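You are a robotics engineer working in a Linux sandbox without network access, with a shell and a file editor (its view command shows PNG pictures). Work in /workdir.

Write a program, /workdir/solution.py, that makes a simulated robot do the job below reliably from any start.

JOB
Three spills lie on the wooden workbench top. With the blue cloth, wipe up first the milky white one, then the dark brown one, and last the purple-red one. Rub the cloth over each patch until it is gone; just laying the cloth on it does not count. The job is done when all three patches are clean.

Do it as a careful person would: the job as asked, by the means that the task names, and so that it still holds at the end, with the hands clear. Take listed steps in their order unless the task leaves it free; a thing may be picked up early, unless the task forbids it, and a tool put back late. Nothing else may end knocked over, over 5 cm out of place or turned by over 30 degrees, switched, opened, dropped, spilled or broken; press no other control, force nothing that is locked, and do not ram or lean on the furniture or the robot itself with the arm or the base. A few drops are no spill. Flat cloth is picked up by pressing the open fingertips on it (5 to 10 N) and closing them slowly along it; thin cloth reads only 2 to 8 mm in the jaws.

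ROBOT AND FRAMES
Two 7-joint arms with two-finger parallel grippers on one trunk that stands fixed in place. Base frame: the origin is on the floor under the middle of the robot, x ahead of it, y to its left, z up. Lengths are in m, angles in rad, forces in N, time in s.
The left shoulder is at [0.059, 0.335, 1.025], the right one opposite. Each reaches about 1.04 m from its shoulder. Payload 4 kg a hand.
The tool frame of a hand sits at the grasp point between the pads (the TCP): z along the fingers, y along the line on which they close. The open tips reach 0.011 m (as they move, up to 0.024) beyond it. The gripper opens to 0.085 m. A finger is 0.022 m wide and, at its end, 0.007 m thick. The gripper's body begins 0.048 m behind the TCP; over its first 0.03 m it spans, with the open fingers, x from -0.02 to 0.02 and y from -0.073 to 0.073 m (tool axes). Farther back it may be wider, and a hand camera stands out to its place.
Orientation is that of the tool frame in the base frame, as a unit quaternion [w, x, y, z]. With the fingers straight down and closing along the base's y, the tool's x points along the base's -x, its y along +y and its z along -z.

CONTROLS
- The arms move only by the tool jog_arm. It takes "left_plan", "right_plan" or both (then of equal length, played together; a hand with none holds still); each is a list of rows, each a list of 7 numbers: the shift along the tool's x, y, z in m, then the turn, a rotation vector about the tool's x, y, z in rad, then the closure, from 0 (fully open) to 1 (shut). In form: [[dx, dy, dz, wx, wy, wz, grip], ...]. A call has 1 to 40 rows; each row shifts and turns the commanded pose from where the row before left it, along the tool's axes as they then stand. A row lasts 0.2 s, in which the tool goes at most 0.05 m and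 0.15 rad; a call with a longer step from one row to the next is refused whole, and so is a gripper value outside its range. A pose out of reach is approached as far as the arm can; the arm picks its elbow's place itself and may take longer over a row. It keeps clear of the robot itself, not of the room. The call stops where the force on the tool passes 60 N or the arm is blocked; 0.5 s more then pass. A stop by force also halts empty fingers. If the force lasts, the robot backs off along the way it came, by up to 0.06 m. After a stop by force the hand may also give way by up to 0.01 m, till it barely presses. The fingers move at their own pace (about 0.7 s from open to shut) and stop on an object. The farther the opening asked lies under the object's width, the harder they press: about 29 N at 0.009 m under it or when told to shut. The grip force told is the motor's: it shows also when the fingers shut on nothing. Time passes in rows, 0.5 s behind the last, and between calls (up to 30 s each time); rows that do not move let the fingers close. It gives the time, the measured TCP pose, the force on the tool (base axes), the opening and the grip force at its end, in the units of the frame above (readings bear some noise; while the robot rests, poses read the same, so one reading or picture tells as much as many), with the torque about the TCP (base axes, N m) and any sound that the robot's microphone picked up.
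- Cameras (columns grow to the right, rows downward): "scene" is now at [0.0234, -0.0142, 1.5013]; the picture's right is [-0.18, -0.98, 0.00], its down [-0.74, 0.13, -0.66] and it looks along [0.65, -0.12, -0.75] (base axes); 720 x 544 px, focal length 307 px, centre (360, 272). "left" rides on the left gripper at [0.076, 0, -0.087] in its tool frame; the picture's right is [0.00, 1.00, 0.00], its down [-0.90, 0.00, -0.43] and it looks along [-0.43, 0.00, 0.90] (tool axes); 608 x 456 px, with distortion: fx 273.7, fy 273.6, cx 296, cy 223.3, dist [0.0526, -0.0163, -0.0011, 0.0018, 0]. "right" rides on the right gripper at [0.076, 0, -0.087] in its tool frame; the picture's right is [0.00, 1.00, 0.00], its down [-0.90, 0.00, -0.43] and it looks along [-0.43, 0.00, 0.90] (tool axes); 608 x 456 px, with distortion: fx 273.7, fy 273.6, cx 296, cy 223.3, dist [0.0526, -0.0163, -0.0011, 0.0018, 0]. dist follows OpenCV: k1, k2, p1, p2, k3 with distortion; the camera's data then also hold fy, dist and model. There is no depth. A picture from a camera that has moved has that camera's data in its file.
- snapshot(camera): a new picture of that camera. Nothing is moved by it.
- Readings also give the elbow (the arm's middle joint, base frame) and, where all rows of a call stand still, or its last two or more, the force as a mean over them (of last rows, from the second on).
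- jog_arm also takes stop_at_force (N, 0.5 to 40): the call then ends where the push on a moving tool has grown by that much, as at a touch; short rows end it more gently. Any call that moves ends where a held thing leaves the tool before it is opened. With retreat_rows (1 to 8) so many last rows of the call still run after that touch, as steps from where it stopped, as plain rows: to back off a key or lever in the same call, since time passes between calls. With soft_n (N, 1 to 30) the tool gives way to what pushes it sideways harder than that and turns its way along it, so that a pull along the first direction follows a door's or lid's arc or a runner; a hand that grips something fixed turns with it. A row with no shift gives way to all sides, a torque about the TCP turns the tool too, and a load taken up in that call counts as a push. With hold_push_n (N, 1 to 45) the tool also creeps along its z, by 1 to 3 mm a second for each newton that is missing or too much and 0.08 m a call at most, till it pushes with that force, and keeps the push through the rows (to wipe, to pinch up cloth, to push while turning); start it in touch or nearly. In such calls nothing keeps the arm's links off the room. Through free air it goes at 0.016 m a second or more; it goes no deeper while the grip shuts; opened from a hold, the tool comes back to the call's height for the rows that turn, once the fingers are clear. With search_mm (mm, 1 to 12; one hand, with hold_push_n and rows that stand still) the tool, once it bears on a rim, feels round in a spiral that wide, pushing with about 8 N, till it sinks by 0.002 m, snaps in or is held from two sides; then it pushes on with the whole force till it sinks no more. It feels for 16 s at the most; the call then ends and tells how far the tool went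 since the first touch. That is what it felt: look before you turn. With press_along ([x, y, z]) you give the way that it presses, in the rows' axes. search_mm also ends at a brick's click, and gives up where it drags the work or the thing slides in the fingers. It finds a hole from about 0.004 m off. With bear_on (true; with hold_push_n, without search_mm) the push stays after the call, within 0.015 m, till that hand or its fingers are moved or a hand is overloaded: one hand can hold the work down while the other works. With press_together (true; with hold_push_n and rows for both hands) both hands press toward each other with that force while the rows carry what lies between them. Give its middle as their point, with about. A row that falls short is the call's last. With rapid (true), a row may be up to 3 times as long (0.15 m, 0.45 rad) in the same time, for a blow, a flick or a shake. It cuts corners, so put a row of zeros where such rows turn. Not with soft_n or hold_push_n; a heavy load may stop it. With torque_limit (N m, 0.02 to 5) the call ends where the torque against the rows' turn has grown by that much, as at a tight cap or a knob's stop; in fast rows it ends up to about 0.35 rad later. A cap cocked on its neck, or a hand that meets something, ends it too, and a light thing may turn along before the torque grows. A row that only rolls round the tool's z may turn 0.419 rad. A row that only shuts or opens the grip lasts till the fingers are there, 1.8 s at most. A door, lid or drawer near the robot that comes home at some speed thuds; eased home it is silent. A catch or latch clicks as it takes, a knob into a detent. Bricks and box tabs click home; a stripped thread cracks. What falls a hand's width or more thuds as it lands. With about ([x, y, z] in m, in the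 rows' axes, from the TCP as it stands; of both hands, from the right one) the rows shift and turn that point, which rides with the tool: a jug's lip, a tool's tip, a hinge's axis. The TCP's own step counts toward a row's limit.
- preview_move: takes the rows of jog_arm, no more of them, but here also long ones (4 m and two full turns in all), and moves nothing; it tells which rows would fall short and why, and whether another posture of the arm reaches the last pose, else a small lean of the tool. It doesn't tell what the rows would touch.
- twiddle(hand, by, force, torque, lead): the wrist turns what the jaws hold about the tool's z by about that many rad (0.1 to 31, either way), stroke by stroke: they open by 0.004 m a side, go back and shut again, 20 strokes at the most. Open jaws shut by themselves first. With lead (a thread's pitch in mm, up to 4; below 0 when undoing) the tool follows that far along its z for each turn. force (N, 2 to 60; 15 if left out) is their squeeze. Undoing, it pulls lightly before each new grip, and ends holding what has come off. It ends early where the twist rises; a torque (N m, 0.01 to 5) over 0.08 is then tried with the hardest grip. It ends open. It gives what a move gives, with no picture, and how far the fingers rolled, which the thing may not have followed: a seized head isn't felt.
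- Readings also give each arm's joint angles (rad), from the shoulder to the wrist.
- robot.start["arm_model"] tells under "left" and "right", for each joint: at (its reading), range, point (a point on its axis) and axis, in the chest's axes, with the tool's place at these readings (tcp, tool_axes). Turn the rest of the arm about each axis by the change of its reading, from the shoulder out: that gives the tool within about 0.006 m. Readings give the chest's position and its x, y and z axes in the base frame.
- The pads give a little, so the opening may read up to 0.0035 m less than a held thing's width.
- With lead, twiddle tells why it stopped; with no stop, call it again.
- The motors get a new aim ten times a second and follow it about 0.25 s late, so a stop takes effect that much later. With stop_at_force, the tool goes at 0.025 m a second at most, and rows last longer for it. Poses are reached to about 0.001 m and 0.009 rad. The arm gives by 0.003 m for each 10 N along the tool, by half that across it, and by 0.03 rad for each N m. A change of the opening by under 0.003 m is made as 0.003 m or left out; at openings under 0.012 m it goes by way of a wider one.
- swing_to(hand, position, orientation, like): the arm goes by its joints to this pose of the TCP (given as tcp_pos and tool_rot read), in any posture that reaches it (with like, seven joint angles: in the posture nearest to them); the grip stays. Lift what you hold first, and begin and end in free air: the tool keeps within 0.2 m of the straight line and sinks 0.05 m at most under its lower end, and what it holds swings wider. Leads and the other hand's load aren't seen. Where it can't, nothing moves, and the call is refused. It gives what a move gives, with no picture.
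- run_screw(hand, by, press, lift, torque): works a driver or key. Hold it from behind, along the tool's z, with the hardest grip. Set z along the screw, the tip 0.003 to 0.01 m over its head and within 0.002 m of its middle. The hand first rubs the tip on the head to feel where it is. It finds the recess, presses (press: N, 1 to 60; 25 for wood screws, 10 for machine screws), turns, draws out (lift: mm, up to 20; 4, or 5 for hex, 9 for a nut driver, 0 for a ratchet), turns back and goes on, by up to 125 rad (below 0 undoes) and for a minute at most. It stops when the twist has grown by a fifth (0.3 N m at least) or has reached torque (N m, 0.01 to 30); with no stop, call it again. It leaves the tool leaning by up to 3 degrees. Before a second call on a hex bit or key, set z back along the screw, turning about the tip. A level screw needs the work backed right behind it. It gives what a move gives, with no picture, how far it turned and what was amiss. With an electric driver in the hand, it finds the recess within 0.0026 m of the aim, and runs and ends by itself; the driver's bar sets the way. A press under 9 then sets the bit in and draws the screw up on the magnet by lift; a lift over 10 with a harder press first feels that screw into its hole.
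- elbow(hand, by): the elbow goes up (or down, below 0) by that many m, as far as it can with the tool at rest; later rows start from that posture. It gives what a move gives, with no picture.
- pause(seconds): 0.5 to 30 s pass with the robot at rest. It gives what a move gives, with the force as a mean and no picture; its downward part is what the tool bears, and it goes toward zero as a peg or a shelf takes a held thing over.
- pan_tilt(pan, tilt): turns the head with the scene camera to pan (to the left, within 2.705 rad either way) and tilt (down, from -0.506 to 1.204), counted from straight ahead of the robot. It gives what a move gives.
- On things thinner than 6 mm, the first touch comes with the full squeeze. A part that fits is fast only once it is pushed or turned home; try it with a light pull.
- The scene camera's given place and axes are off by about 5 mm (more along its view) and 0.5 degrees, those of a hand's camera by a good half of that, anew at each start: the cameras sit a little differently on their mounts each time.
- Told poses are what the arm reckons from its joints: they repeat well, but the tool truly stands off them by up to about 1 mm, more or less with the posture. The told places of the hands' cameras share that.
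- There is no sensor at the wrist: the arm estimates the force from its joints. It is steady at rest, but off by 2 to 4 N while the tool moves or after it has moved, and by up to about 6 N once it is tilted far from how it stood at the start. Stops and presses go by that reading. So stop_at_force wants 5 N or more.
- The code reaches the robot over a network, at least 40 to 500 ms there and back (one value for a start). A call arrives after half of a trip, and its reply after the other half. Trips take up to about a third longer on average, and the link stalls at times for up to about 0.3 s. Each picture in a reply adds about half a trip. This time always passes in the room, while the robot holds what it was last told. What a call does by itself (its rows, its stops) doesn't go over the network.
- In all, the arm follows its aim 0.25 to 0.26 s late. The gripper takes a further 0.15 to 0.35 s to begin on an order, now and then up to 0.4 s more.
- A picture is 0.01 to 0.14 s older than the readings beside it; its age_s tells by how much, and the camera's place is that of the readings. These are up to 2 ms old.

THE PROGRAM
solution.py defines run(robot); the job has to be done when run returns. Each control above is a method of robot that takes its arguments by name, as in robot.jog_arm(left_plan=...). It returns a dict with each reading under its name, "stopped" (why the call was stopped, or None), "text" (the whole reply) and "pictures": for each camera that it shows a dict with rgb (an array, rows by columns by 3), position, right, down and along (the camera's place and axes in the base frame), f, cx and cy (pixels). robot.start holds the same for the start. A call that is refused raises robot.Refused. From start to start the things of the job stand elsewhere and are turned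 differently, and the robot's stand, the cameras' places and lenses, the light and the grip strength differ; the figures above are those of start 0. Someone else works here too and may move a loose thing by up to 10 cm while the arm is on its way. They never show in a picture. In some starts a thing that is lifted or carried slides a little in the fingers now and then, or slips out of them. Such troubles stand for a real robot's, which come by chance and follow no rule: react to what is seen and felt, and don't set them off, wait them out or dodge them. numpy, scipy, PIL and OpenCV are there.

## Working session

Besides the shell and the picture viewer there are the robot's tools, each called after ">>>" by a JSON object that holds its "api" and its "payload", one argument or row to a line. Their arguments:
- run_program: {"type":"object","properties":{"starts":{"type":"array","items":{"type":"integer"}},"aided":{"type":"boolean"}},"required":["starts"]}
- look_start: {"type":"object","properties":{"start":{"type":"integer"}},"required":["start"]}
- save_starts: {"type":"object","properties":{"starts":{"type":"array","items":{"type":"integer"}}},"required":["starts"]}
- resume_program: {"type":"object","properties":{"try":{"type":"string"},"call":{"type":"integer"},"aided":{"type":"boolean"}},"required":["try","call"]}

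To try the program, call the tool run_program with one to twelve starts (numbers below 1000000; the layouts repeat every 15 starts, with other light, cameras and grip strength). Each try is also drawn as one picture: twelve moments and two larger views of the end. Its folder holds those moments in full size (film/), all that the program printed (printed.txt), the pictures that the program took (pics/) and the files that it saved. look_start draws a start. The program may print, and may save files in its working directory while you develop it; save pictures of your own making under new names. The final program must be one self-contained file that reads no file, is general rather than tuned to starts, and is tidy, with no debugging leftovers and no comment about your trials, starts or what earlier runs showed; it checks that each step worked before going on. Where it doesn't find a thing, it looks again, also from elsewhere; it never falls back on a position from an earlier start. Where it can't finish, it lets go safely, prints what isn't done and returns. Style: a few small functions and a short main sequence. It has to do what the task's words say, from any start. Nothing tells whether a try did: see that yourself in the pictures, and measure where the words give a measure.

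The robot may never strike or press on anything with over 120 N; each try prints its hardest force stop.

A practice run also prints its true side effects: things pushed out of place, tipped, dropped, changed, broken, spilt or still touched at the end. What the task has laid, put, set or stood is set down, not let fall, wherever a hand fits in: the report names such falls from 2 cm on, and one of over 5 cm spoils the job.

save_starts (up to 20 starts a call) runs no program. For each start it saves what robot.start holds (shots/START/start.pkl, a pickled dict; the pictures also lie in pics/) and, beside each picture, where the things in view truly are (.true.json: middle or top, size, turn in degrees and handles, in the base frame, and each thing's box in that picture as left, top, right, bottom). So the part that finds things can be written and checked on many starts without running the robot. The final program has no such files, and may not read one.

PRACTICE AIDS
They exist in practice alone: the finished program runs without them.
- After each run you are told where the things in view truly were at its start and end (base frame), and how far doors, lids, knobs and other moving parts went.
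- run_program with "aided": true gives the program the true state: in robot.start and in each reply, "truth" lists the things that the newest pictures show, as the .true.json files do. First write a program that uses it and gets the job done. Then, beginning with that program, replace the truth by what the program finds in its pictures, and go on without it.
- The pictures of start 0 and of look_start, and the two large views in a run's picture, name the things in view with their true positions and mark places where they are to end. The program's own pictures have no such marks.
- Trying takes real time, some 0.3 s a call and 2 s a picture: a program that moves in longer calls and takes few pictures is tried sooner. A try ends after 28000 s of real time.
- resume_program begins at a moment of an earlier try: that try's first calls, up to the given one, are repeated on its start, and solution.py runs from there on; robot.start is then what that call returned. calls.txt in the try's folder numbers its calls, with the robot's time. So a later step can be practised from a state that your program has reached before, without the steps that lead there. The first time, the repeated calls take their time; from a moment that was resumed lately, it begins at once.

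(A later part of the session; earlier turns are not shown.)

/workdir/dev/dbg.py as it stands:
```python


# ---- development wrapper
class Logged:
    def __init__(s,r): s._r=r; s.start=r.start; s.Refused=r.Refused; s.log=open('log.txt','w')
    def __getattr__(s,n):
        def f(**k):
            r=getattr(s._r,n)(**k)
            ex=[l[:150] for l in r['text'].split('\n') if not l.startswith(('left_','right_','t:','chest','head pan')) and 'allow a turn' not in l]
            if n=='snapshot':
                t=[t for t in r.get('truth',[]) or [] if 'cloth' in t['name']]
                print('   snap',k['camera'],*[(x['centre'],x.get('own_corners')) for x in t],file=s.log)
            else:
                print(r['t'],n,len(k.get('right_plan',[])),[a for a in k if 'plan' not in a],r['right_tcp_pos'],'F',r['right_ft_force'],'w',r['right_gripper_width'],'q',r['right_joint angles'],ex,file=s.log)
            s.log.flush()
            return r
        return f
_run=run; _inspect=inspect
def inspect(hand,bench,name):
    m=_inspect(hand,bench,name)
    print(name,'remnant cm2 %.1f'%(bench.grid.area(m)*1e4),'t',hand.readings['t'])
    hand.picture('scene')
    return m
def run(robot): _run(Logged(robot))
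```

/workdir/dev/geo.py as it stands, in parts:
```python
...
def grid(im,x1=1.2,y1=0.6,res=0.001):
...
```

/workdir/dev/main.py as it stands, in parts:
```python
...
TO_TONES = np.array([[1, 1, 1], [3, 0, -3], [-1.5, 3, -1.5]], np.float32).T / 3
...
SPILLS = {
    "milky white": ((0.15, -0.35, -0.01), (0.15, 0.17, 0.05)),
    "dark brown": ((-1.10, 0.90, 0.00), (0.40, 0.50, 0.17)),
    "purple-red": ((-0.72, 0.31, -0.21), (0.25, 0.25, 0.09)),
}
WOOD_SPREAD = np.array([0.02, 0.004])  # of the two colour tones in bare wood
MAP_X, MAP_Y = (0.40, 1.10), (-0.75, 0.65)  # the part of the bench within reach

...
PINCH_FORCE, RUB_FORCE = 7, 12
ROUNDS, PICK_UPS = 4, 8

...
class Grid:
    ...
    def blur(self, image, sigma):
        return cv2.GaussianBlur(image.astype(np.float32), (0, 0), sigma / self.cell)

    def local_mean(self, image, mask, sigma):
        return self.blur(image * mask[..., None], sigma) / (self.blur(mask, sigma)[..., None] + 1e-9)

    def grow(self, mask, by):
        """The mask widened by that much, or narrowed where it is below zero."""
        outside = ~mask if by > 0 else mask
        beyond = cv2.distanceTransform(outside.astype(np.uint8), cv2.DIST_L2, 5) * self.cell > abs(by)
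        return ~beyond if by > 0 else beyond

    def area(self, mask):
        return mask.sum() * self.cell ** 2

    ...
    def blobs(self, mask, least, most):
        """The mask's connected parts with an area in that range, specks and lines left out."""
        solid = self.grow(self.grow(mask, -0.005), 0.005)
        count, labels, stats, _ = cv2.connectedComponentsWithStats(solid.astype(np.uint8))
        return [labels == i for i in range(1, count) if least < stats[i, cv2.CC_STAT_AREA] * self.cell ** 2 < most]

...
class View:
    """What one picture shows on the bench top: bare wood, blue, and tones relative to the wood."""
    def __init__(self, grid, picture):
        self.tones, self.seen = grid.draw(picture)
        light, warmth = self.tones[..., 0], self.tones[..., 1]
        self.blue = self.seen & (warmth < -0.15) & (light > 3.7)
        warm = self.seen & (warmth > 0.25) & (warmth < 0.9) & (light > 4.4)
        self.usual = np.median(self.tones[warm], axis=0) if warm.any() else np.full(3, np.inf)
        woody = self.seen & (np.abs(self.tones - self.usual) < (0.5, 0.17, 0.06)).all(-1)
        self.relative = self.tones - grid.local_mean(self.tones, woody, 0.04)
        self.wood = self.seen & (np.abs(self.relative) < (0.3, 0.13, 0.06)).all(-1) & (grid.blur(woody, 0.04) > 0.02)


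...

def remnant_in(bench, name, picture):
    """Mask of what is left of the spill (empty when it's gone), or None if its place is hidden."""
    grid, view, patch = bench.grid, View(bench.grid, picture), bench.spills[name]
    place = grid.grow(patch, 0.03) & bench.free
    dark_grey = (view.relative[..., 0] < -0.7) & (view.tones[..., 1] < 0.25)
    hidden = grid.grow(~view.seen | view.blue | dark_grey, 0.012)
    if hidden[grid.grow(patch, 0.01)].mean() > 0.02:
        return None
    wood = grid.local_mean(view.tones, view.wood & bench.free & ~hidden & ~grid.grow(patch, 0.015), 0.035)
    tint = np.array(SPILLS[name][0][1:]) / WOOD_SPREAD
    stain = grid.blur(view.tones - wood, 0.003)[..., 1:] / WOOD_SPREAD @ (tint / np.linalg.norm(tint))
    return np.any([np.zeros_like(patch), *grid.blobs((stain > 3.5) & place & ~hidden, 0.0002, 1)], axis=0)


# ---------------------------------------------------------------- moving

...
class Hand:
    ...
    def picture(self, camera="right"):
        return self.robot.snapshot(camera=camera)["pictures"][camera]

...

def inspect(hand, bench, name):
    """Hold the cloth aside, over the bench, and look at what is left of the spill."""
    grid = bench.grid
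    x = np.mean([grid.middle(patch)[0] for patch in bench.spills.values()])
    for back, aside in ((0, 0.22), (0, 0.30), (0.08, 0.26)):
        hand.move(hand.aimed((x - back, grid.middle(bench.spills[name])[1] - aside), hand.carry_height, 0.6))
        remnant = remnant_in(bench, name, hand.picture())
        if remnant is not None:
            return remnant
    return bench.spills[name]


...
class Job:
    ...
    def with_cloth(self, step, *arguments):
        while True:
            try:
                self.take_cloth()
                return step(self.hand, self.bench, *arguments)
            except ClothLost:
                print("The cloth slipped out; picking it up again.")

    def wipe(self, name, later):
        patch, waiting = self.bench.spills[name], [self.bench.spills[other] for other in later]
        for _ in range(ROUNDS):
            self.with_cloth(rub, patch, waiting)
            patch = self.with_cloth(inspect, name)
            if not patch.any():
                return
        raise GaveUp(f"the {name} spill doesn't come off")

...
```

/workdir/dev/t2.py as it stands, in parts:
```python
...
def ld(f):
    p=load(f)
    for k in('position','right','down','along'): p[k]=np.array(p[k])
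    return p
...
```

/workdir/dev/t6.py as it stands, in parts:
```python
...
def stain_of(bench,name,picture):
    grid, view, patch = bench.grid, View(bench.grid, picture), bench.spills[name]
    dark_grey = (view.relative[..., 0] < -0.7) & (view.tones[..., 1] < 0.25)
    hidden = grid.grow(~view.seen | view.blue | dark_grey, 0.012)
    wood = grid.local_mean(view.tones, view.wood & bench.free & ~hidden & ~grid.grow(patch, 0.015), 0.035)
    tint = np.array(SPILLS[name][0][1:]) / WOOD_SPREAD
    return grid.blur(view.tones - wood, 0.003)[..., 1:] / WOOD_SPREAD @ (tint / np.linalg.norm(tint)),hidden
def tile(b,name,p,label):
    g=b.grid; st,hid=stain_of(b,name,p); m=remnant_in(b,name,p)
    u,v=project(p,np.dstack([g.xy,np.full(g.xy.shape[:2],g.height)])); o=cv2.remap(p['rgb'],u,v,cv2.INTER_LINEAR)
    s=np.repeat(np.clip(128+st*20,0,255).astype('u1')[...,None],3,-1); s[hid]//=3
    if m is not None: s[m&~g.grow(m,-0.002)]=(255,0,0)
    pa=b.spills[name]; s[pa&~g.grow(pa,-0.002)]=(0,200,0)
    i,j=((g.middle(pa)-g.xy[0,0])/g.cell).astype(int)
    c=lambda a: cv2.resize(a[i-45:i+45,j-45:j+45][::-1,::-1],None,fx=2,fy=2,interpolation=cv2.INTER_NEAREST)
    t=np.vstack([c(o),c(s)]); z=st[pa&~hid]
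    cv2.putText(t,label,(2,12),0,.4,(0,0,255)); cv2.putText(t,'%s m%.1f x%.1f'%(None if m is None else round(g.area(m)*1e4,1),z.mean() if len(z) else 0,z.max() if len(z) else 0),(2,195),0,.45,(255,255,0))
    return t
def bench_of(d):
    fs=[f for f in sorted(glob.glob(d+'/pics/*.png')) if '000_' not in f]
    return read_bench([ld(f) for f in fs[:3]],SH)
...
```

>>> {"api": "run_program", "payload": {
  "starts": [0,9,7],
  "aided": true
}}

```text
start 0: the program ran to its end; ended at 283 s after 119 calls; force stops 0; side effects: none; picture: runs/009_start0/film.png
truly, at the start (base frame, m): microfibre cloth middle [0.792, -0.372, 0.883], its own corners [[0.669, -0.246, 0.883], [0.665, -0.485, 0.883], [0.906, -0.492, 0.883], [0.911, -0.253, 0.883]], 100% lying open
truly, at the end (base frame, m): microfibre cloth middle [0.784, -0.375, 0.9], its own corners [[0.751, -0.341, 0.882], [0.796, -0.361, 0.883], [0.839, -0.411, 0.883], [0.813, -0.299, 0.883]], 25% lying open; sanding block middle [0.828, -0.59, 0.895], turned -20.0 degrees; vice screw bar middle [0.558, 0.67, 0.926], turned to -0.0 degrees (shut 0.0, open 200.0); vice jaw middle [0.633, 0.67, 0.95], slid to -0.0 (shut 0.0, open 0.08); sponge middle [1.0, -0.48, 0.896]; kitchen scale tare button middle [1.002, -0.225, 0.899], slid to -0.0 (shut 0.0, open 0.002); right workbench drawer middle [0.858, -0.272, 0.741], slid to 0.0 (shut 0.0, open 0.385); measuring jug middle [1.128, -0.39, 0.952], turned -60.0 degrees
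truly, parts that move: vice screw bar turns from 0 (shut) to 200 (open) degrees: -0 at the start, -0 to -0 on the way, -0 at the end; vice jaw slides from 0 (shut) to 80 (open) mm: -0 at the start, -0 to -0 on the way, -0 at the end; kitchen scale tare button slides from 0 (shut) to 2 (open) mm: -0 at the start, -0 to -0 on the way, -0 at the end; right workbench drawer slides from 0 (shut) to 385 (open) mm: 0 at the start, 0 to 0 on the way, 0 at the end; small spray bottle trigger turns from 0 (shut) to 20 (open) degrees: -0 at the start, -0 to -0 on the way, -0 at the end; bucket handle turns from 93 (shut) to -93 (open) degrees: 93 at the start, 93 to 93 on the way, 93 at the end; bottom tool chest drawer slides from 0 (shut) to 215 (open) mm: 0 at the start, 0 to 0 on the way, 0 at the end; third tool chest drawer slides from 0 (shut) to 215 (open) mm: 0 at the start, 0 to 0 on the way, 0 at the end
force 12
milky white 1 [-0.053 -0.012 -0.   ] 0.6
milky white 2 [-0.042  0.009  0.001] -0.49
milky white 3 [-0.045  0.011  0.001] -0.57
The milky white spill is gone.
dark brown 1 [-0.047  0.058  0.003] 2.9
dark brown 2 [-0.005 -0.    -0.   ] -0.01
dark brown 3 [-0.005 -0.001 -0.   ] -0.03
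dark brown 4 [-0.006  0.001 -0.   ] 0.04
dark brown 5 [-0.007  0.001 -0.   ] 0.05
The dark brown spill is gone.
purple-red 1 [-0.008  0.006 -0.005] 1.17
purple-red 2 [ 0.028 -0.011  0.001] -0.42
purple-red 3 [ 0.028 -0.011  0.001] -0.45
The purple-red spill is gone.

start 9: the program ran to its end; ended at 308 s after 119 calls; force stops 0; side effects: none; picture: runs/009_start9/film.png
truly, at the start (base frame, m): microfibre cloth middle [0.792, -0.422, 0.883], its own corners [[0.669, -0.296, 0.883], [0.665, -0.535, 0.883], [0.906, -0.542, 0.883], [0.911, -0.303, 0.883]], 100% lying open
truly, at the end (base frame, m): microfibre cloth middle [0.793, -0.405, 0.9], its own corners [[0.747, -0.378, 0.883], [0.755, -0.393, 0.883], [0.849, -0.413, 0.882], [0.822, -0.362, 0.883]], 23% lying open; vice screw bar middle [0.558, 0.62, 0.926], turned to -0.0 degrees (shut 0.0, open 200.0); sanding block middle [0.828, -0.64, 0.895], turned -20.0 degrees; vice jaw middle [0.633, 0.62, 0.95], slid to -0.0 (shut 0.0, open 0.08); sponge middle [1.0, -0.508, 0.896]; kitchen scale tare button middle [1.002, -0.253, 0.899], slid to -0.0 (shut 0.0, open 0.002); right workbench drawer middle [0.858, -0.322, 0.741], slid to 0.0 (shut 0.0, open 0.385); measuring jug middle [1.128, -0.418, 0.952], turned -60.0 degrees
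truly, parts that move: vice screw bar turns from 0 (shut) to 200 (open) degrees: -0 at the start, -0 to -0 on the way, -0 at the end; vice jaw slides from 0 (shut) to 80 (open) mm: -0 at the start, -0 to -0 on the way, -0 at the end; kitchen scale tare button slides from 0 (shut) to 2 (open) mm: -0 at the start, -0 to -0 on the way, -0 at the end; right workbench drawer slides from 0 (shut) to 385 (open) mm: 0 at the start, 0 to 0 on the way, 0 at the end; small spray bottle trigger turns from 0 (shut) to 20 (open) degrees: -0 at the start, -0 to -0 on the way, -0 at the end; bucket handle turns from 93 (shut) to -93 (open) degrees: 93 at the start, 93 to 93 on the way, 93 at the end; bottom tool chest drawer slides from 0 (shut) to 215 (open) mm: 0 at the start, 0 to 0 on the way, 0 at the end; third tool chest drawer slides from 0 (shut) to 215 (open) mm: 0 at the start, 0 to 0 on the way, 0 at the end
force 22
milky white 1 [-0.051 -0.005 -0.001] 0.3
milky white 2 [-0.044  0.015  0.001] -0.77
milky white 3 [-0.042  0.014  0.   ] -0.7
The milky white spill is gone.
dark brown 1 [-0.062  0.051  0.011] 2.55
dark brown 2 [-0.017  0.003  0.   ] 0.16
dark brown 3 [-0.016  0.002  0.001] 0.11
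dark brown 4 [-0.014  0.002  0.   ] 0.1
dark brown 5 [-0.014  0.002 -0.   ] 0.1
The dark brown spill is gone.
purple-red 1 [ 0.     0.003 -0.005] 1.18
purple-red 2 [ 0.031 -0.01   0.   ] -0.19
purple-red 3 [ 0.033 -0.011  0.   ] -0.23
The purple-red spill is gone.

start 7: the program ran to its end; ended at 332 s after 119 calls; force stops 0; side effects: none; picture: runs/009_start7/film.png
truly, at the start (base frame, m): microfibre cloth middle [0.692, -0.322, 0.883], its own corners [[0.569, -0.196, 0.883], [0.565, -0.435, 0.883], [0.806, -0.442, 0.883], [0.811, -0.203, 0.883]], 100% lying open
truly, at the end (base frame, m): microfibre cloth middle [0.689, -0.318, 0.904], its own corners [[0.644, -0.297, 0.892], [0.647, -0.308, 0.884], [0.741, -0.313, 0.882], [0.717, -0.287, 0.882]], 19% lying open; sanding block middle [0.728, -0.54, 0.895], turned -20.0 degrees; vice jaw middle [0.533, 0.72, 0.95], slid to -0.0 (shut 0.0, open 0.08); vice screw bar middle [0.458, 0.72, 0.926], turned to -0.0 degrees (shut 0.0, open 200.0); kitchen scale tare button middle [0.928, -0.195, 0.899], slid to -0.0 (shut 0.0, open 0.002); sponge middle [0.926, -0.45, 0.896]; right workbench drawer middle [0.758, -0.222, 0.741], slid to 0.0 (shut 0.0, open 0.385)
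truly, parts that move: vice jaw slides from 0 (shut) to 80 (open) mm: -0 at the start, -0 to -0 on the way, -0 at the end; vice screw bar turns from 0 (shut) to 200 (open) degrees: -0 at the start, -0 to -0 on the way, -0 at the end; right workbench drawer slides from 0 (shut) to 385 (open) mm: 0 at the start, 0 to 0 on the way, 0 at the end; kitchen scale tare button slides from 0 (shut) to 2 (open) mm: -0 at the start, -0 to -0 on the way, -0 at the end; small spray bottle trigger turns from 0 (shut) to 20 (open) degrees: -0 at the start, -0 to -0 on the way, -0 at the end; bucket handle turns from 93 (shut) to -93 (open) degrees: 93 at the start, 93 to 93 on the way, 93 at the end; bottom tool chest drawer slides from 0 (shut) to 215 (open) mm: 0 at the start, 0 to 0 on the way, 0 at the end; third tool chest drawer slides from 0 (shut) to 215 (open) mm: 0 at the start, 0 to 0 on the way, 0 at the end
force 22
milky white 1 [-0.052 -0.003 -0.001] 0.19
milky white 2 [-0.043  0.012  0.   ] -0.6
milky white 3 [-0.042  0.012 -0.   ] -0.61
The milky white spill is gone.
dark brown 1 [-0.066  0.064  0.006] 3.2
dark brown 2 [-0.009  0.005  0.   ] 0.25
dark brown 3 [-0.007  0.003 -0.   ] 0.13
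dark brown 4 [-0.005  0.008 -0.003] 0.41
dark brown 5 [-0.007  0.003 -0.   ] 0.16
The dark brown spill is gone.
purple-red 1 [ 0.003  0.008 -0.005] 1.42
purple-red 2 [ 0.032 -0.01   0.003] -0.84
purple-red 3 [ 0.031 -0.026  0.01 ] -2.89
The purple-red spill is gone.
```

```bash
cd /workdir && cat > dev/t7.py <<'E'
import sys; sys.path.insert(0,'dev')
from t6 import *
rows=[]
for d in sys.argv[1:]:
    b=bench_of(d); N=list(SPILLS)
    fs=sorted(glob.glob(d+'/pics/*right.png'))[-12:-1]
    rows.append(np.hstack([tile(b,N[k],ld(f),d[-6:]+' '+f.split('/')[-1][:3]) for k,f in zip([0]*3+[1]*5+[2]*3,fs)]))
cv2.imwrite('dev/o.png',np.vstack(rows)[:,:,::-1])
E
python dev/t7.py runs/009_start0 runs/009_start9 runs/009_start7; cut -c1-190 runs/009_start0/log.txt | sed -n 12,40p
```

```text
22.8 jog_arm 18 ['hold_push_n', 'press_along'] [0.798, -0.3745, 0.9092] F [-1.1, 0.4, 7.1] w 0.008 q [0.063, 0.986, 0.38, 0.773, -0.361, 1.164, 0.168] []
25.1 jog_arm 5 [] [0.7976, -0.3747, 1.0992] F [-0.2, 0.4, 0.0] w 0.0077 q [0.068, 0.75, 0.386, 0.712, -0.323, 1.239, 0.136] []
30.1 jog_arm 21 [] [0.8553, 0.2215, 0.938] F [-0.4, 2.9, -1.2] w 0.0068 q [0.661, 1.239, 0.232, 0.518, -0.323, 0.398, 0.115] []
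32.6 jog_arm 17 ['stop_at_force'] [0.8561, 0.2216, 0.9115] F [-0.8, 2.1, 2.0] w 0.0068 q [0.67, 1.269, 0.262, 0.541, -0.398, 0.349, 0.164] ["stopped in row 10 (right hand): the force on the 
33.4 jog_arm 1 [] [0.8559, 0.2209, 0.9111] F [-0.4, 3.0, 2.0] w 0.0068 q [0.668, 1.265, 0.255, 0.552, -0.4, 0.34, 0.173] []
41.9 jog_arm 40 ['hold_push_n', 'press_along'] [0.8337, 0.1779, 0.907] F [-8.2, 3.6, 13.5] w 0.0068 q [0.578, 1.124, 0.017, 0.902, -0.349, 0.098, 0.342] []
43.9 jog_arm 7 ['hold_push_n', 'press_along'] [0.7911, 0.1679, 0.9069] F [6.3, 2.0, 11.7] w 0.0068 q [0.599, 1.026, -0.009, 1.148, -0.351, -0.072, 0.349] []
45.8 jog_arm 6 [] [0.7903, 0.1737, 1.0908] F [-0.8, 2.1, -1.1] w 0.0068 q [0.681, 0.848, 0.211, 0.874, -0.342, 0.438, 0.213] []
46.7 jog_arm 2 [] [0.7899, 0.1733, 1.107] F [-1.9, 1.1, -1.2] w 0.0068 q [0.682, 0.84, 0.222, 0.841, -0.335, 0.48, 0.201] []
48.2 jog_arm 5 [] [0.8012, -0.0275, 1.1065] F [0.0, 1.5, -0.1] w 0.0068 q [0.489, 0.789, 0.339, 0.705, -0.346, 1.019, 0.155] []
   snap right ([0.806, -0.021, 1.036], [[0.758, -0.036, 0.949], [0.803, -0.043, 0.946], [0.87, -0.042, 0.987], [0.812, 0.018, 0.971]])
51.9 jog_arm 13 [] [0.8552, 0.2189, 0.9352] F [-0.1, 1.8, -0.9] w 0.0068 q [0.675, 1.237, 0.283, 0.532, -0.386, 0.396, 0.145] []
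54.3 jog_arm 16 ['stop_at_force'] [0.8555, 0.2197, 0.9101] F [-0.3, 3.5, 2.2] w 0.0068 q [0.67, 1.262, 0.255, 0.564, -0.386, 0.33, 0.169] ["stopped in row 9 (right hand): the force on the to
55.0 jog_arm 1 [] [0.8554, 0.2192, 0.9101] F [0.1, 4.3, 2.5] w 0.0068 q [0.67, 1.265, 0.26, 0.548, -0.384, 0.353, 0.164] []
63.6 jog_arm 40 ['hold_push_n', 'press_along'] [0.8355, 0.1773, 0.907] F [-5.8, 2.3, 12.4] w 0.0068 q [0.585, 1.127, 0.037, 0.887, -0.337, 0.12, 0.323] []
65.5 jog_arm 7 ['hold_push_n', 'press_along'] [0.7917, 0.1674, 0.9069] F [5.5, 0.6, 12.4] w 0.0068 q [0.611, 1.025, 0.014, 1.14, -0.342, -0.051, 0.33] []
67.4 jog_arm 6 [] [0.79, 0.1721, 1.0913] F [1.4, 0.5, -0.1] w 0.0068 q [0.682, 0.848, 0.216, 0.866, -0.33, 0.457, 0.195] []
68.4 jog_arm 2 [] [0.7904, 0.1724, 1.1079] F [-0.2, 1.1, -0.2] w 0.0068 q [0.674, 0.841, 0.211, 0.827, -0.328, 0.496, 0.199] []
70.1 jog_arm 5 [] [0.8007, -0.0281, 1.1051] F [-0.3, 2.1, -0.3] w 0.0068 q [0.478, 0.78, 0.284, 0.723, -0.279, 0.997, 0.124] []
   snap right ([0.804, -0.015, 1.035], [[0.748, -0.003, 0.953], [0.801, -0.026, 0.946], [0.865, -0.039, 0.984], [0.812, 0.028, 0.974]])
73.6 jog_arm 13 [] [0.8519, 0.2211, 0.9364] F [-0.6, 2.0, -0.5] w 0.0068 q [0.668, 1.23, 0.243, 0.543, -0.347, 0.387, 0.138] []
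76.4 jog_arm 17 ['stop_at_force'] [0.8531, 0.2221, 0.9095] F [-0.8, 2.3, 1.9] w 0.0068 q [0.665, 1.262, 0.225, 0.557, -0.346, 0.34, 0.152] ["stopped in row 11 (right hand): the force on the 
77.1 jog_arm 1 [] [0.8529, 0.2216, 0.9095] F [0.2, 3.7, 2.0] w 0.0068 q [0.663, 1.26, 0.222, 0.562, -0.346, 0.337, 0.155] []
85.7 jog_arm 40 ['hold_push_n', 'press_along'] [0.8348, 0.1764, 0.9069] F [-5.5, 3.1, 13.4] w 0.0068 q [0.572, 1.126, 0.01, 0.892, -0.297, 0.115, 0.302] []
87.6 jog_arm 7 ['hold_push_n', 'press_along'] [0.7912, 0.167, 0.9067] F [6.5, 1.9, 11.6] w 0.0068 q [0.6, 1.025, 0.0, 1.14, -0.305, -0.051, 0.304] []
89.5 jog_arm 6 [] [0.79, 0.1717, 1.0907] F [-0.6, 0.8, -0.1] w 0.0068 q [0.667, 0.846, 0.183, 0.869, -0.3, 0.449, 0.187] []
90.5 jog_arm 2 [] [0.7899, 0.1718, 1.1084] F [-2.7, 1.6, -0.3] w 0.0068 q [0.668, 0.84, 0.194, 0.831, -0.293, 0.494, 0.173] []
92.0 jog_arm 5 [] [0.8011, -0.0278, 1.107] F [-0.9, 1.6, -0.4] w 0.0068 q [0.466, 0.785, 0.257, 0.7, -0.253, 1.014, 0.119] []
   snap right ([0.806, -0.021, 1.036], [[0.75, -0.038, 0.951], [0.804, -0.03, 0.949], [0.883, -0.037, 0.99], [0.806, 0.016, 0.972]])
```

View /workdir/dev/o.png

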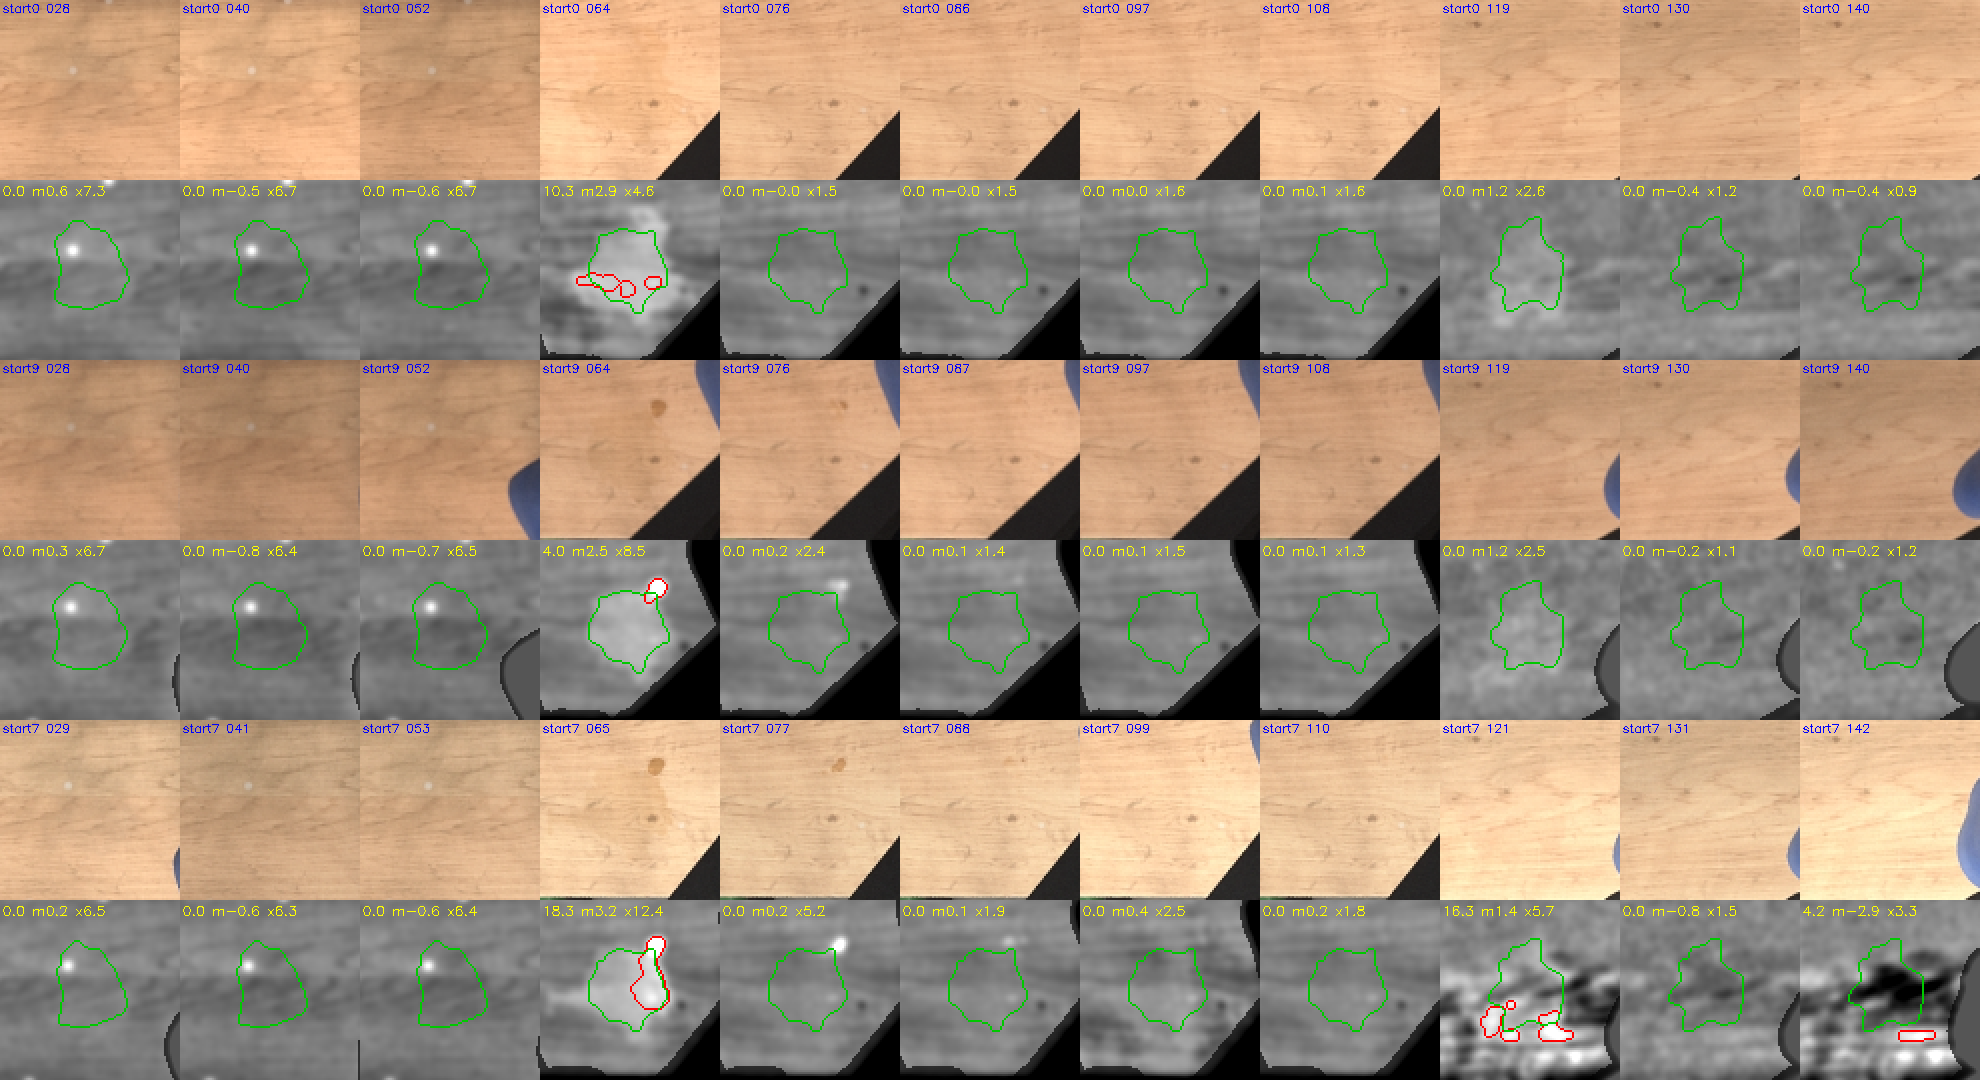

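```bash
cd /workdir && python - <<'E'
s=open('dev/main.py').read()
def rep(a,b):
    global s
    assert s.count(a)==1,(s.count(a),a)
    s=s.replace(a,b)
rep('''MAP_X, MAP_Y''' + ''' = (0.40''','''FAINT, PLAIN = 3.5, 9  # strengths of a stain, in units of that spread
MAP_X, MAP_Y = (0.40''')
rep('ROUNDS, PICK_UPS = 4, 8','ROUNDS, PICK_UPS = 7, 12')
rep('''        self.blue = self.seen''','''        self.overexposed = (np.exp(self.tones @ np.linalg.inv(TO_TONES)) - 8 > 246).any(-1)
        self.blue = self.seen''')
rep('''def remnant_in(bench, name, picture):
    """Mask of what is left of the spill (empty when it's gone), or None if its place is hidden."""''','''def remnant_in(bench, name, picture, strength):
    """Mask of what is left of the spill at that strength (empty when it's gone), or None if its place is hidden."""''')
rep('''    wood = grid.local_mean(view.tones, view.wood & bench.free''','''    if view.overexposed[grid.grow(patch, 0.06)].mean() > 0.03:
        strength = PLAIN  # clipped colours would pass for a faint stain
    wood = grid.local_mean(view.tones, view.wood & bench.free''')
rep('(stain > 3.5) & place & ~hidden, 0.0002, 1)','(stain > strength) & place & ~hidden, 0.0003, 1)')
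rep('def inspect(hand, bench, name):','def inspect(hand, bench, name, strength):')
rep('remnant_in(bench, name, hand.picture())','remnant_in(bench, name, hand.picture(), strength)')
rep('''        patch, waiting = self.bench.spills[name], [self.bench.spills[other] for other in later]
        for _ in range(ROUNDS):
            self.with_cloth(rub, patch, waiting)
            patch = self.with_cloth(inspect, name)
            if not patch.any():
                return
''','''        """Rub until two looks in a row show bare wood, as the last film can be too thin to see."""
        patch, waiting = self.bench.spills[name], [self.bench.spills[other] for other in later]
        remnant, clean_looks = patch, 0
        for done in range(ROUNDS):
            self.with_cloth(rub, patch | remnant, waiting)
            # A faint mark that outlasts four rounds is the wood's own.
            remnant = self.with_cloth(inspect, name, FAINT if done < 4 else PLAIN)
            clean_looks = 0 if remnant.any() else clean_looks + 1
            if clean_looks == 2:
                return
''')
open('dev/main.py','w').write(s)
d=open('dev/dbg.py').read()
d=d.replace("def inspect(hand,bench,name):\n    m=_inspect(hand,bench,name)","def inspect(hand,bench,name,k):\n    m=_inspect(hand,bench,name,k)").replace("    hand.picture('scene')\n","")
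open('dev/dbg.py','w').write(d)
E
sed -i 's/remnant_in(b,name,p)/remnant_in(b,name,p,FAINT)/' dev/t6.py
cat > dev/t8.py <<'E'
import sys; sys.path.insert(0,'dev')
from t6 import *
for d in sys.argv[1:]:
    b=bench_of(d); N=list(SPILLS); g=b.grid
    fs=sorted(glob.glob(d+'/pics/*right.png'))[-12:-1]
    for k,f in zip([0]*3+[1]*5+[2]*3,fs):
        p=ld(f); st,hid=stain_of(b,N[k],p); pa=b.spills[N[k]]; place=g.grow(pa,0.03)&~hid
        big=max([g.area(x) for x in g.blobs((st>3.5)&place,0,1)],default=0)
        print(f[5:],N[k][:6],'over %.2f'%View(g,p).overexposed[g.grow(pa,0.06)].mean(),'max %.1f big %.1f hid %.2f'%(st[place].max(),big*1e4,hid[g.grow(pa,.01)].mean()),'->',round(g.area(remnant_in(b,N[k],p,FAINT))*1e4,1))
E
python dev/t8.py runs/009_start0 runs/009_start9 runs/009_start7
```

```text
009_start0/pics/028_right.png milky  over 0.00 max 7.3 big 1.2 hid 0.00 -> 0.0
009_start0/pics/040_right.png milky  over 0.16 max 6.7 big 0.8 hid 0.00 -> 0.0
009_start0/pics/052_right.png milky  over 0.00 max 6.7 big 0.8 hid 0.00 -> 0.0
009_start0/pics/064_right.png dark b over 0.64 max 4.6 big 8.2 hid 0.00 -> 0.0
009_start0/pics/076_right.png dark b over 0.00 max 1.5 big 0.0 hid 0.00 -> 0.0
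009_start0/pics/086_right.png dark b over 0.00 max 1.6 big 0.0 hid 0.00 -> 0.0
009_start0/pics/097_right.png dark b over 0.02 max 1.6 big 0.0 hid 0.00 -> 0.0
009_start0/pics/108_right.png dark b over 0.11 max 1.7 big 0.0 hid 0.00 -> 0.0
009_start0/pics/119_right.png purple over 0.03 max 3.0 big 0.0 hid 0.00 -> 0.0
009_start0/pics/130_right.png purple over 0.00 max 1.6 big 0.0 hid 0.00 -> 0.0
009_start0/pics/140_right.png purple over 0.07 max 1.8 big 0.0 hid 0.00 -> 0.0
009_start9/pics/028_right.png milky  over 0.00 max 6.7 big 0.8 hid 0.00 -> 0.0
009_start9/pics/040_right.png milky  over 0.00 max 6.4 big 0.8 hid 0.00 -> 0.0
009_start9/pics/052_right.png milky  over 0.00 max 6.5 big 0.8 hid 0.00 -> 0.0
009_start9/pics/064_right.png dark b over 0.00 max 11.4 big 4.0 hid 0.00 -> 4.0
009_start9/pics/076_right.png dark b over 0.00 max 4.9 big 0.0 hid 0.00 -> 0.0
009_start9/pics/087_right.png dark b over 0.00 max 1.9 big 0.0 hid 0.00 -> 0.0
009_start9/pics/097_right.png dark b over 0.00 max 1.5 big 0.0 hid 0.00 -> 0.0
009_start9/pics/108_right.png dark b over 0.00 max 1.6 big 0.0 hid 0.00 -> 0.0
009_start9/pics/119_right.png purple over 0.00 max 2.6 big 0.0 hid 0.00 -> 0.0
009_start9/pics/130_right.png purple over 0.00 max 1.2 big 0.0 hid 0.00 -> 0.0
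009_start9/pics/140_right.png purple over 0.00 max 1.4 big 0.0 hid 0.00 -> 0.0
009_start7/pics/029_right.png milky  over 0.02 max 6.5 big 0.0 hid 0.00 -> 0.0
009_start7/pics/041_right.png milky  over 0.00 max 6.3 big 0.0 hid 0.00 -> 0.0
009_start7/pics/053_right.png milky  over 0.00 max 6.4 big 0.0 hid 0.00 -> 0.0
009_start7/pics/065_right.png dark b over 0.27 max 13.5 big 18.3 hid 0.00 -> 0.0
009_start7/pics/077_right.png dark b over 0.00 max 9.0 big 1.8 hid 0.00 -> 0.0
009_start7/pics/088_right.png dark b over 0.05 max 3.4 big 0.0 hid 0.00 -> 0.0
009_start7/pics/099_right.png dark b over 0.76 max 2.5 big 0.0 hid 0.00 -> 0.0
009_start7/pics/110_right.png dark b over 0.04 max 1.8 big 0.0 hid 0.00 -> 0.0
009_start7/pics/121_right.png purple over 0.66 max 7.4 big 8.8 hid 0.00 -> 0.0
009_start7/pics/131_right.png purple over 0.04 max 2.4 big 0.0 hid 0.00 -> 0.0
009_start7/pics/142_right.png purple over 0.68 max 7.1 big 4.2 hid 0.00 -> 0.0
```

```bash
cd /workdir && cat > dev/t9.py <<'E'
import sys; sys.path.insert(0,'dev')
from t6 import *
np.set_printoptions(precision=3,suppress=True)
for d in sys.argv[1:]:
    b=bench_of(d); N=list(SPILLS); g=b.grid
    fs=sorted(glob.glob(d+'/pics/*right.png'))[-12:-1]
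    for k,f in [(0,fs[1]),(0,fs[2]),(1,fs[6]),(1,fs[7]),(2,fs[9]),(2,fs[10])]:
        p=ld(f); st,hid=stain_of(b,N[k],p); pa=b.spills[N[k]]; place=g.grow(pa,0.07)&~hid&b.free
        D=cv2.distanceTransform((~pa).astype('u1'),cv2.DIST_L2,5)*g.cell
        n,lab=cv2.connectedComponents(((st>4)&place).astype('u1'))
        print(f[5:-10],N[k][:6],[(round(float(D[lab==i].min()),3),round(g.area(lab==i)*1e4,1),round(g.area((lab==i)&(st>9))*1e4,1),round(float(st[lab==i].max()),1)) for i in range(1,n) if g.area(lab==i)>5e-5])
E
python dev/t9.py runs/009_start0 runs/009_start9 runs/009_start7
```

```text
009_start0/pics/040 milky  [(0.0, np.float64(0.7), np.float64(0.0), 6.7)]
009_start0/pics/052 milky  [(0.0, np.float64(0.7), np.float64(0.0), 6.7)]
009_start0/pics/097 dark b []
009_start0/pics/108 dark b []
009_start0/pics/130 purple []
009_start0/pics/140 purple []
009_start9/pics/040 milky  [(0.0, np.float64(0.7), np.float64(0.0), 6.4)]
009_start9/pics/052 milky  [(0.0, np.float64(0.7), np.float64(0.0), 6.5)]
009_start9/pics/097 dark b []
009_start9/pics/108 dark b []
009_start9/pics/130 purple []
009_start9/pics/140 purple [(0.064, np.float64(0.5), np.float64(0.2), 13.4)]
009_start7/pics/041 milky  [(0.0, np.float64(0.6), np.float64(0.0), 6.3)]
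009_start7/pics/053 milky  [(0.0, np.float64(0.6), np.float64(0.0), 6.4)]
009_start7/pics/099 dark b []
009_start7/pics/110 dark b []
009_start7/pics/131 purple []
009_start7/pics/142 purple [(0.03, np.float64(3.0), np.float64(0.0), 8.6), (0.026, np.float64(1.8), np.float64(0.0), 7.0), (0.006, np.float64(3.9), np.float64(0.0), 7.1)]
```

```bash
cd /workdir && python - <<'E'
s=open('dev/main.py').read()
def rep(a,b):
    global s
    assert s.count(a)==1,(s.count(a),a)
    s=s.replace(a,b)
i=s.index('def remnant_in'); j=s.index('# ---------------------------------------------------------------- moving')
s=s[:i]+'''def remnant_in(bench, name, picture, faint_too):
    """Mask of what is left of the spill (empty when it's gone), or None if its place is hidden."""
    grid, view, patch = bench.grid, View(bench.grid, picture), bench.spills[name]
    dark_grey = (view.relative[..., 0] < -0.7) & (view.tones[..., 1] < 0.25)
    hidden = grid.grow(~view.seen | view.blue | dark_grey, 0.012)
    if hidden[grid.grow(patch, 0.01)].mean() > 0.02:
        return None
    wood = grid.local_mean(view.tones, view.wood & bench.free & ~hidden & ~grid.grow(patch, 0.015), 0.035)
    spread = WOOD_SPREAD * (1 + 2 * view.overexposed[grid.grow(patch, 0.06)].mean())  # clipping distorts colours
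    tint = np.array(SPILLS[name][0][1:]) / spread
    stain = grid.blur(view.tones - wood, 0.003)[..., 1:] / spread @ (tint / np.linalg.norm(tint))
    stain *= grid.grow(patch, 0.03) & bench.free & ~hidden
    marks = grid.blobs(stain > PLAIN, 0, 1) + (grid.blobs(stain > FAINT, 0.0003, 1) if faint_too else [])
    return np.any([np.zeros_like(patch), *marks], axis=0)


'''+s[j:]
rep('FAINT, PLAIN = 3.5, 9 ','FAINT, PLAIN = 3.5, 8 ')
rep('def inspect(hand, bench, name, strength):','def inspect(hand, bench, name, faint_too):')
rep('hand.picture(), strength)','hand.picture(), faint_too)')
rep('''            # A faint mark that outlasts four rounds is the wood's own.
            remnant = self.with_cloth(inspect, name, FAINT if done < 4 else PLAIN)
''','''            remnant = self.with_cloth(inspect, name, done < 4)  # a faint mark that outlasts these is the wood's own
''')
open('dev/main.py','w').write(s)
E
python dev/t8.py runs/009_start0 runs/009_start9 runs/009_start7 | awk '$NF!="0.0"'
cat > dev/exp2.py <<'E'

# ---- experiment: let the cloth drop once
class Dropper(Logged):
    def __init__(s,r,when): Logged.__init__(s,r); s.when=when; s.seen=0; s.done=False
    def jog_arm(s,**k):
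        f=Logged.__getattr__(s,'jog_arm'); rows=k.get('right_plan',[])
        kind,nth,frac=s.when
        hit={'carry':len(rows)>=9 and len(k)==1 and rows[0][6]==1,'rub':len(rows)==40 and 'hold_push_n' in k}[kind]
        s.seen+=hit
        if hit and s.seen==nth and not s.done:
            s.done=True
            f(**{**k,'right_plan':rows[:int(len(rows)*frac)]})
            if kind=='rub':
                f(right_plan=[[0,0,0,0,0,0,0.7]]*2+[[0.02,0,-0.02,0,0,0,0.7]]*3)
            r=dict(f(right_plan=[[0,0,0,0,0,0,0.5]]*6+[[0,0,0,0,0,0,1]]*2))
            print('dropped at',r['right_tcp_pos'],r['right_gripper_width'])
            r['stopped']='left the tool'
            return r
        return f(**k)
WHEN={0.4397:('carry',1,0.66),0.4388:('carry',1,0.3),0.4271:('rub',1,0.5),0.427:('carry',3,0.3)}
def run(robot): _run(Dropper(robot,WHEN[round(robot.start['right_tcp_pos'][0],4)]))
E
cat dev/main.py dev/dbg.py dev/exp2.py > solution.py && python -c "import solution"
```

```text
009_start9/pics/064_right.png dark b over 0.00 max 11.4 big 4.0 hid 0.00 -> 4.0
```

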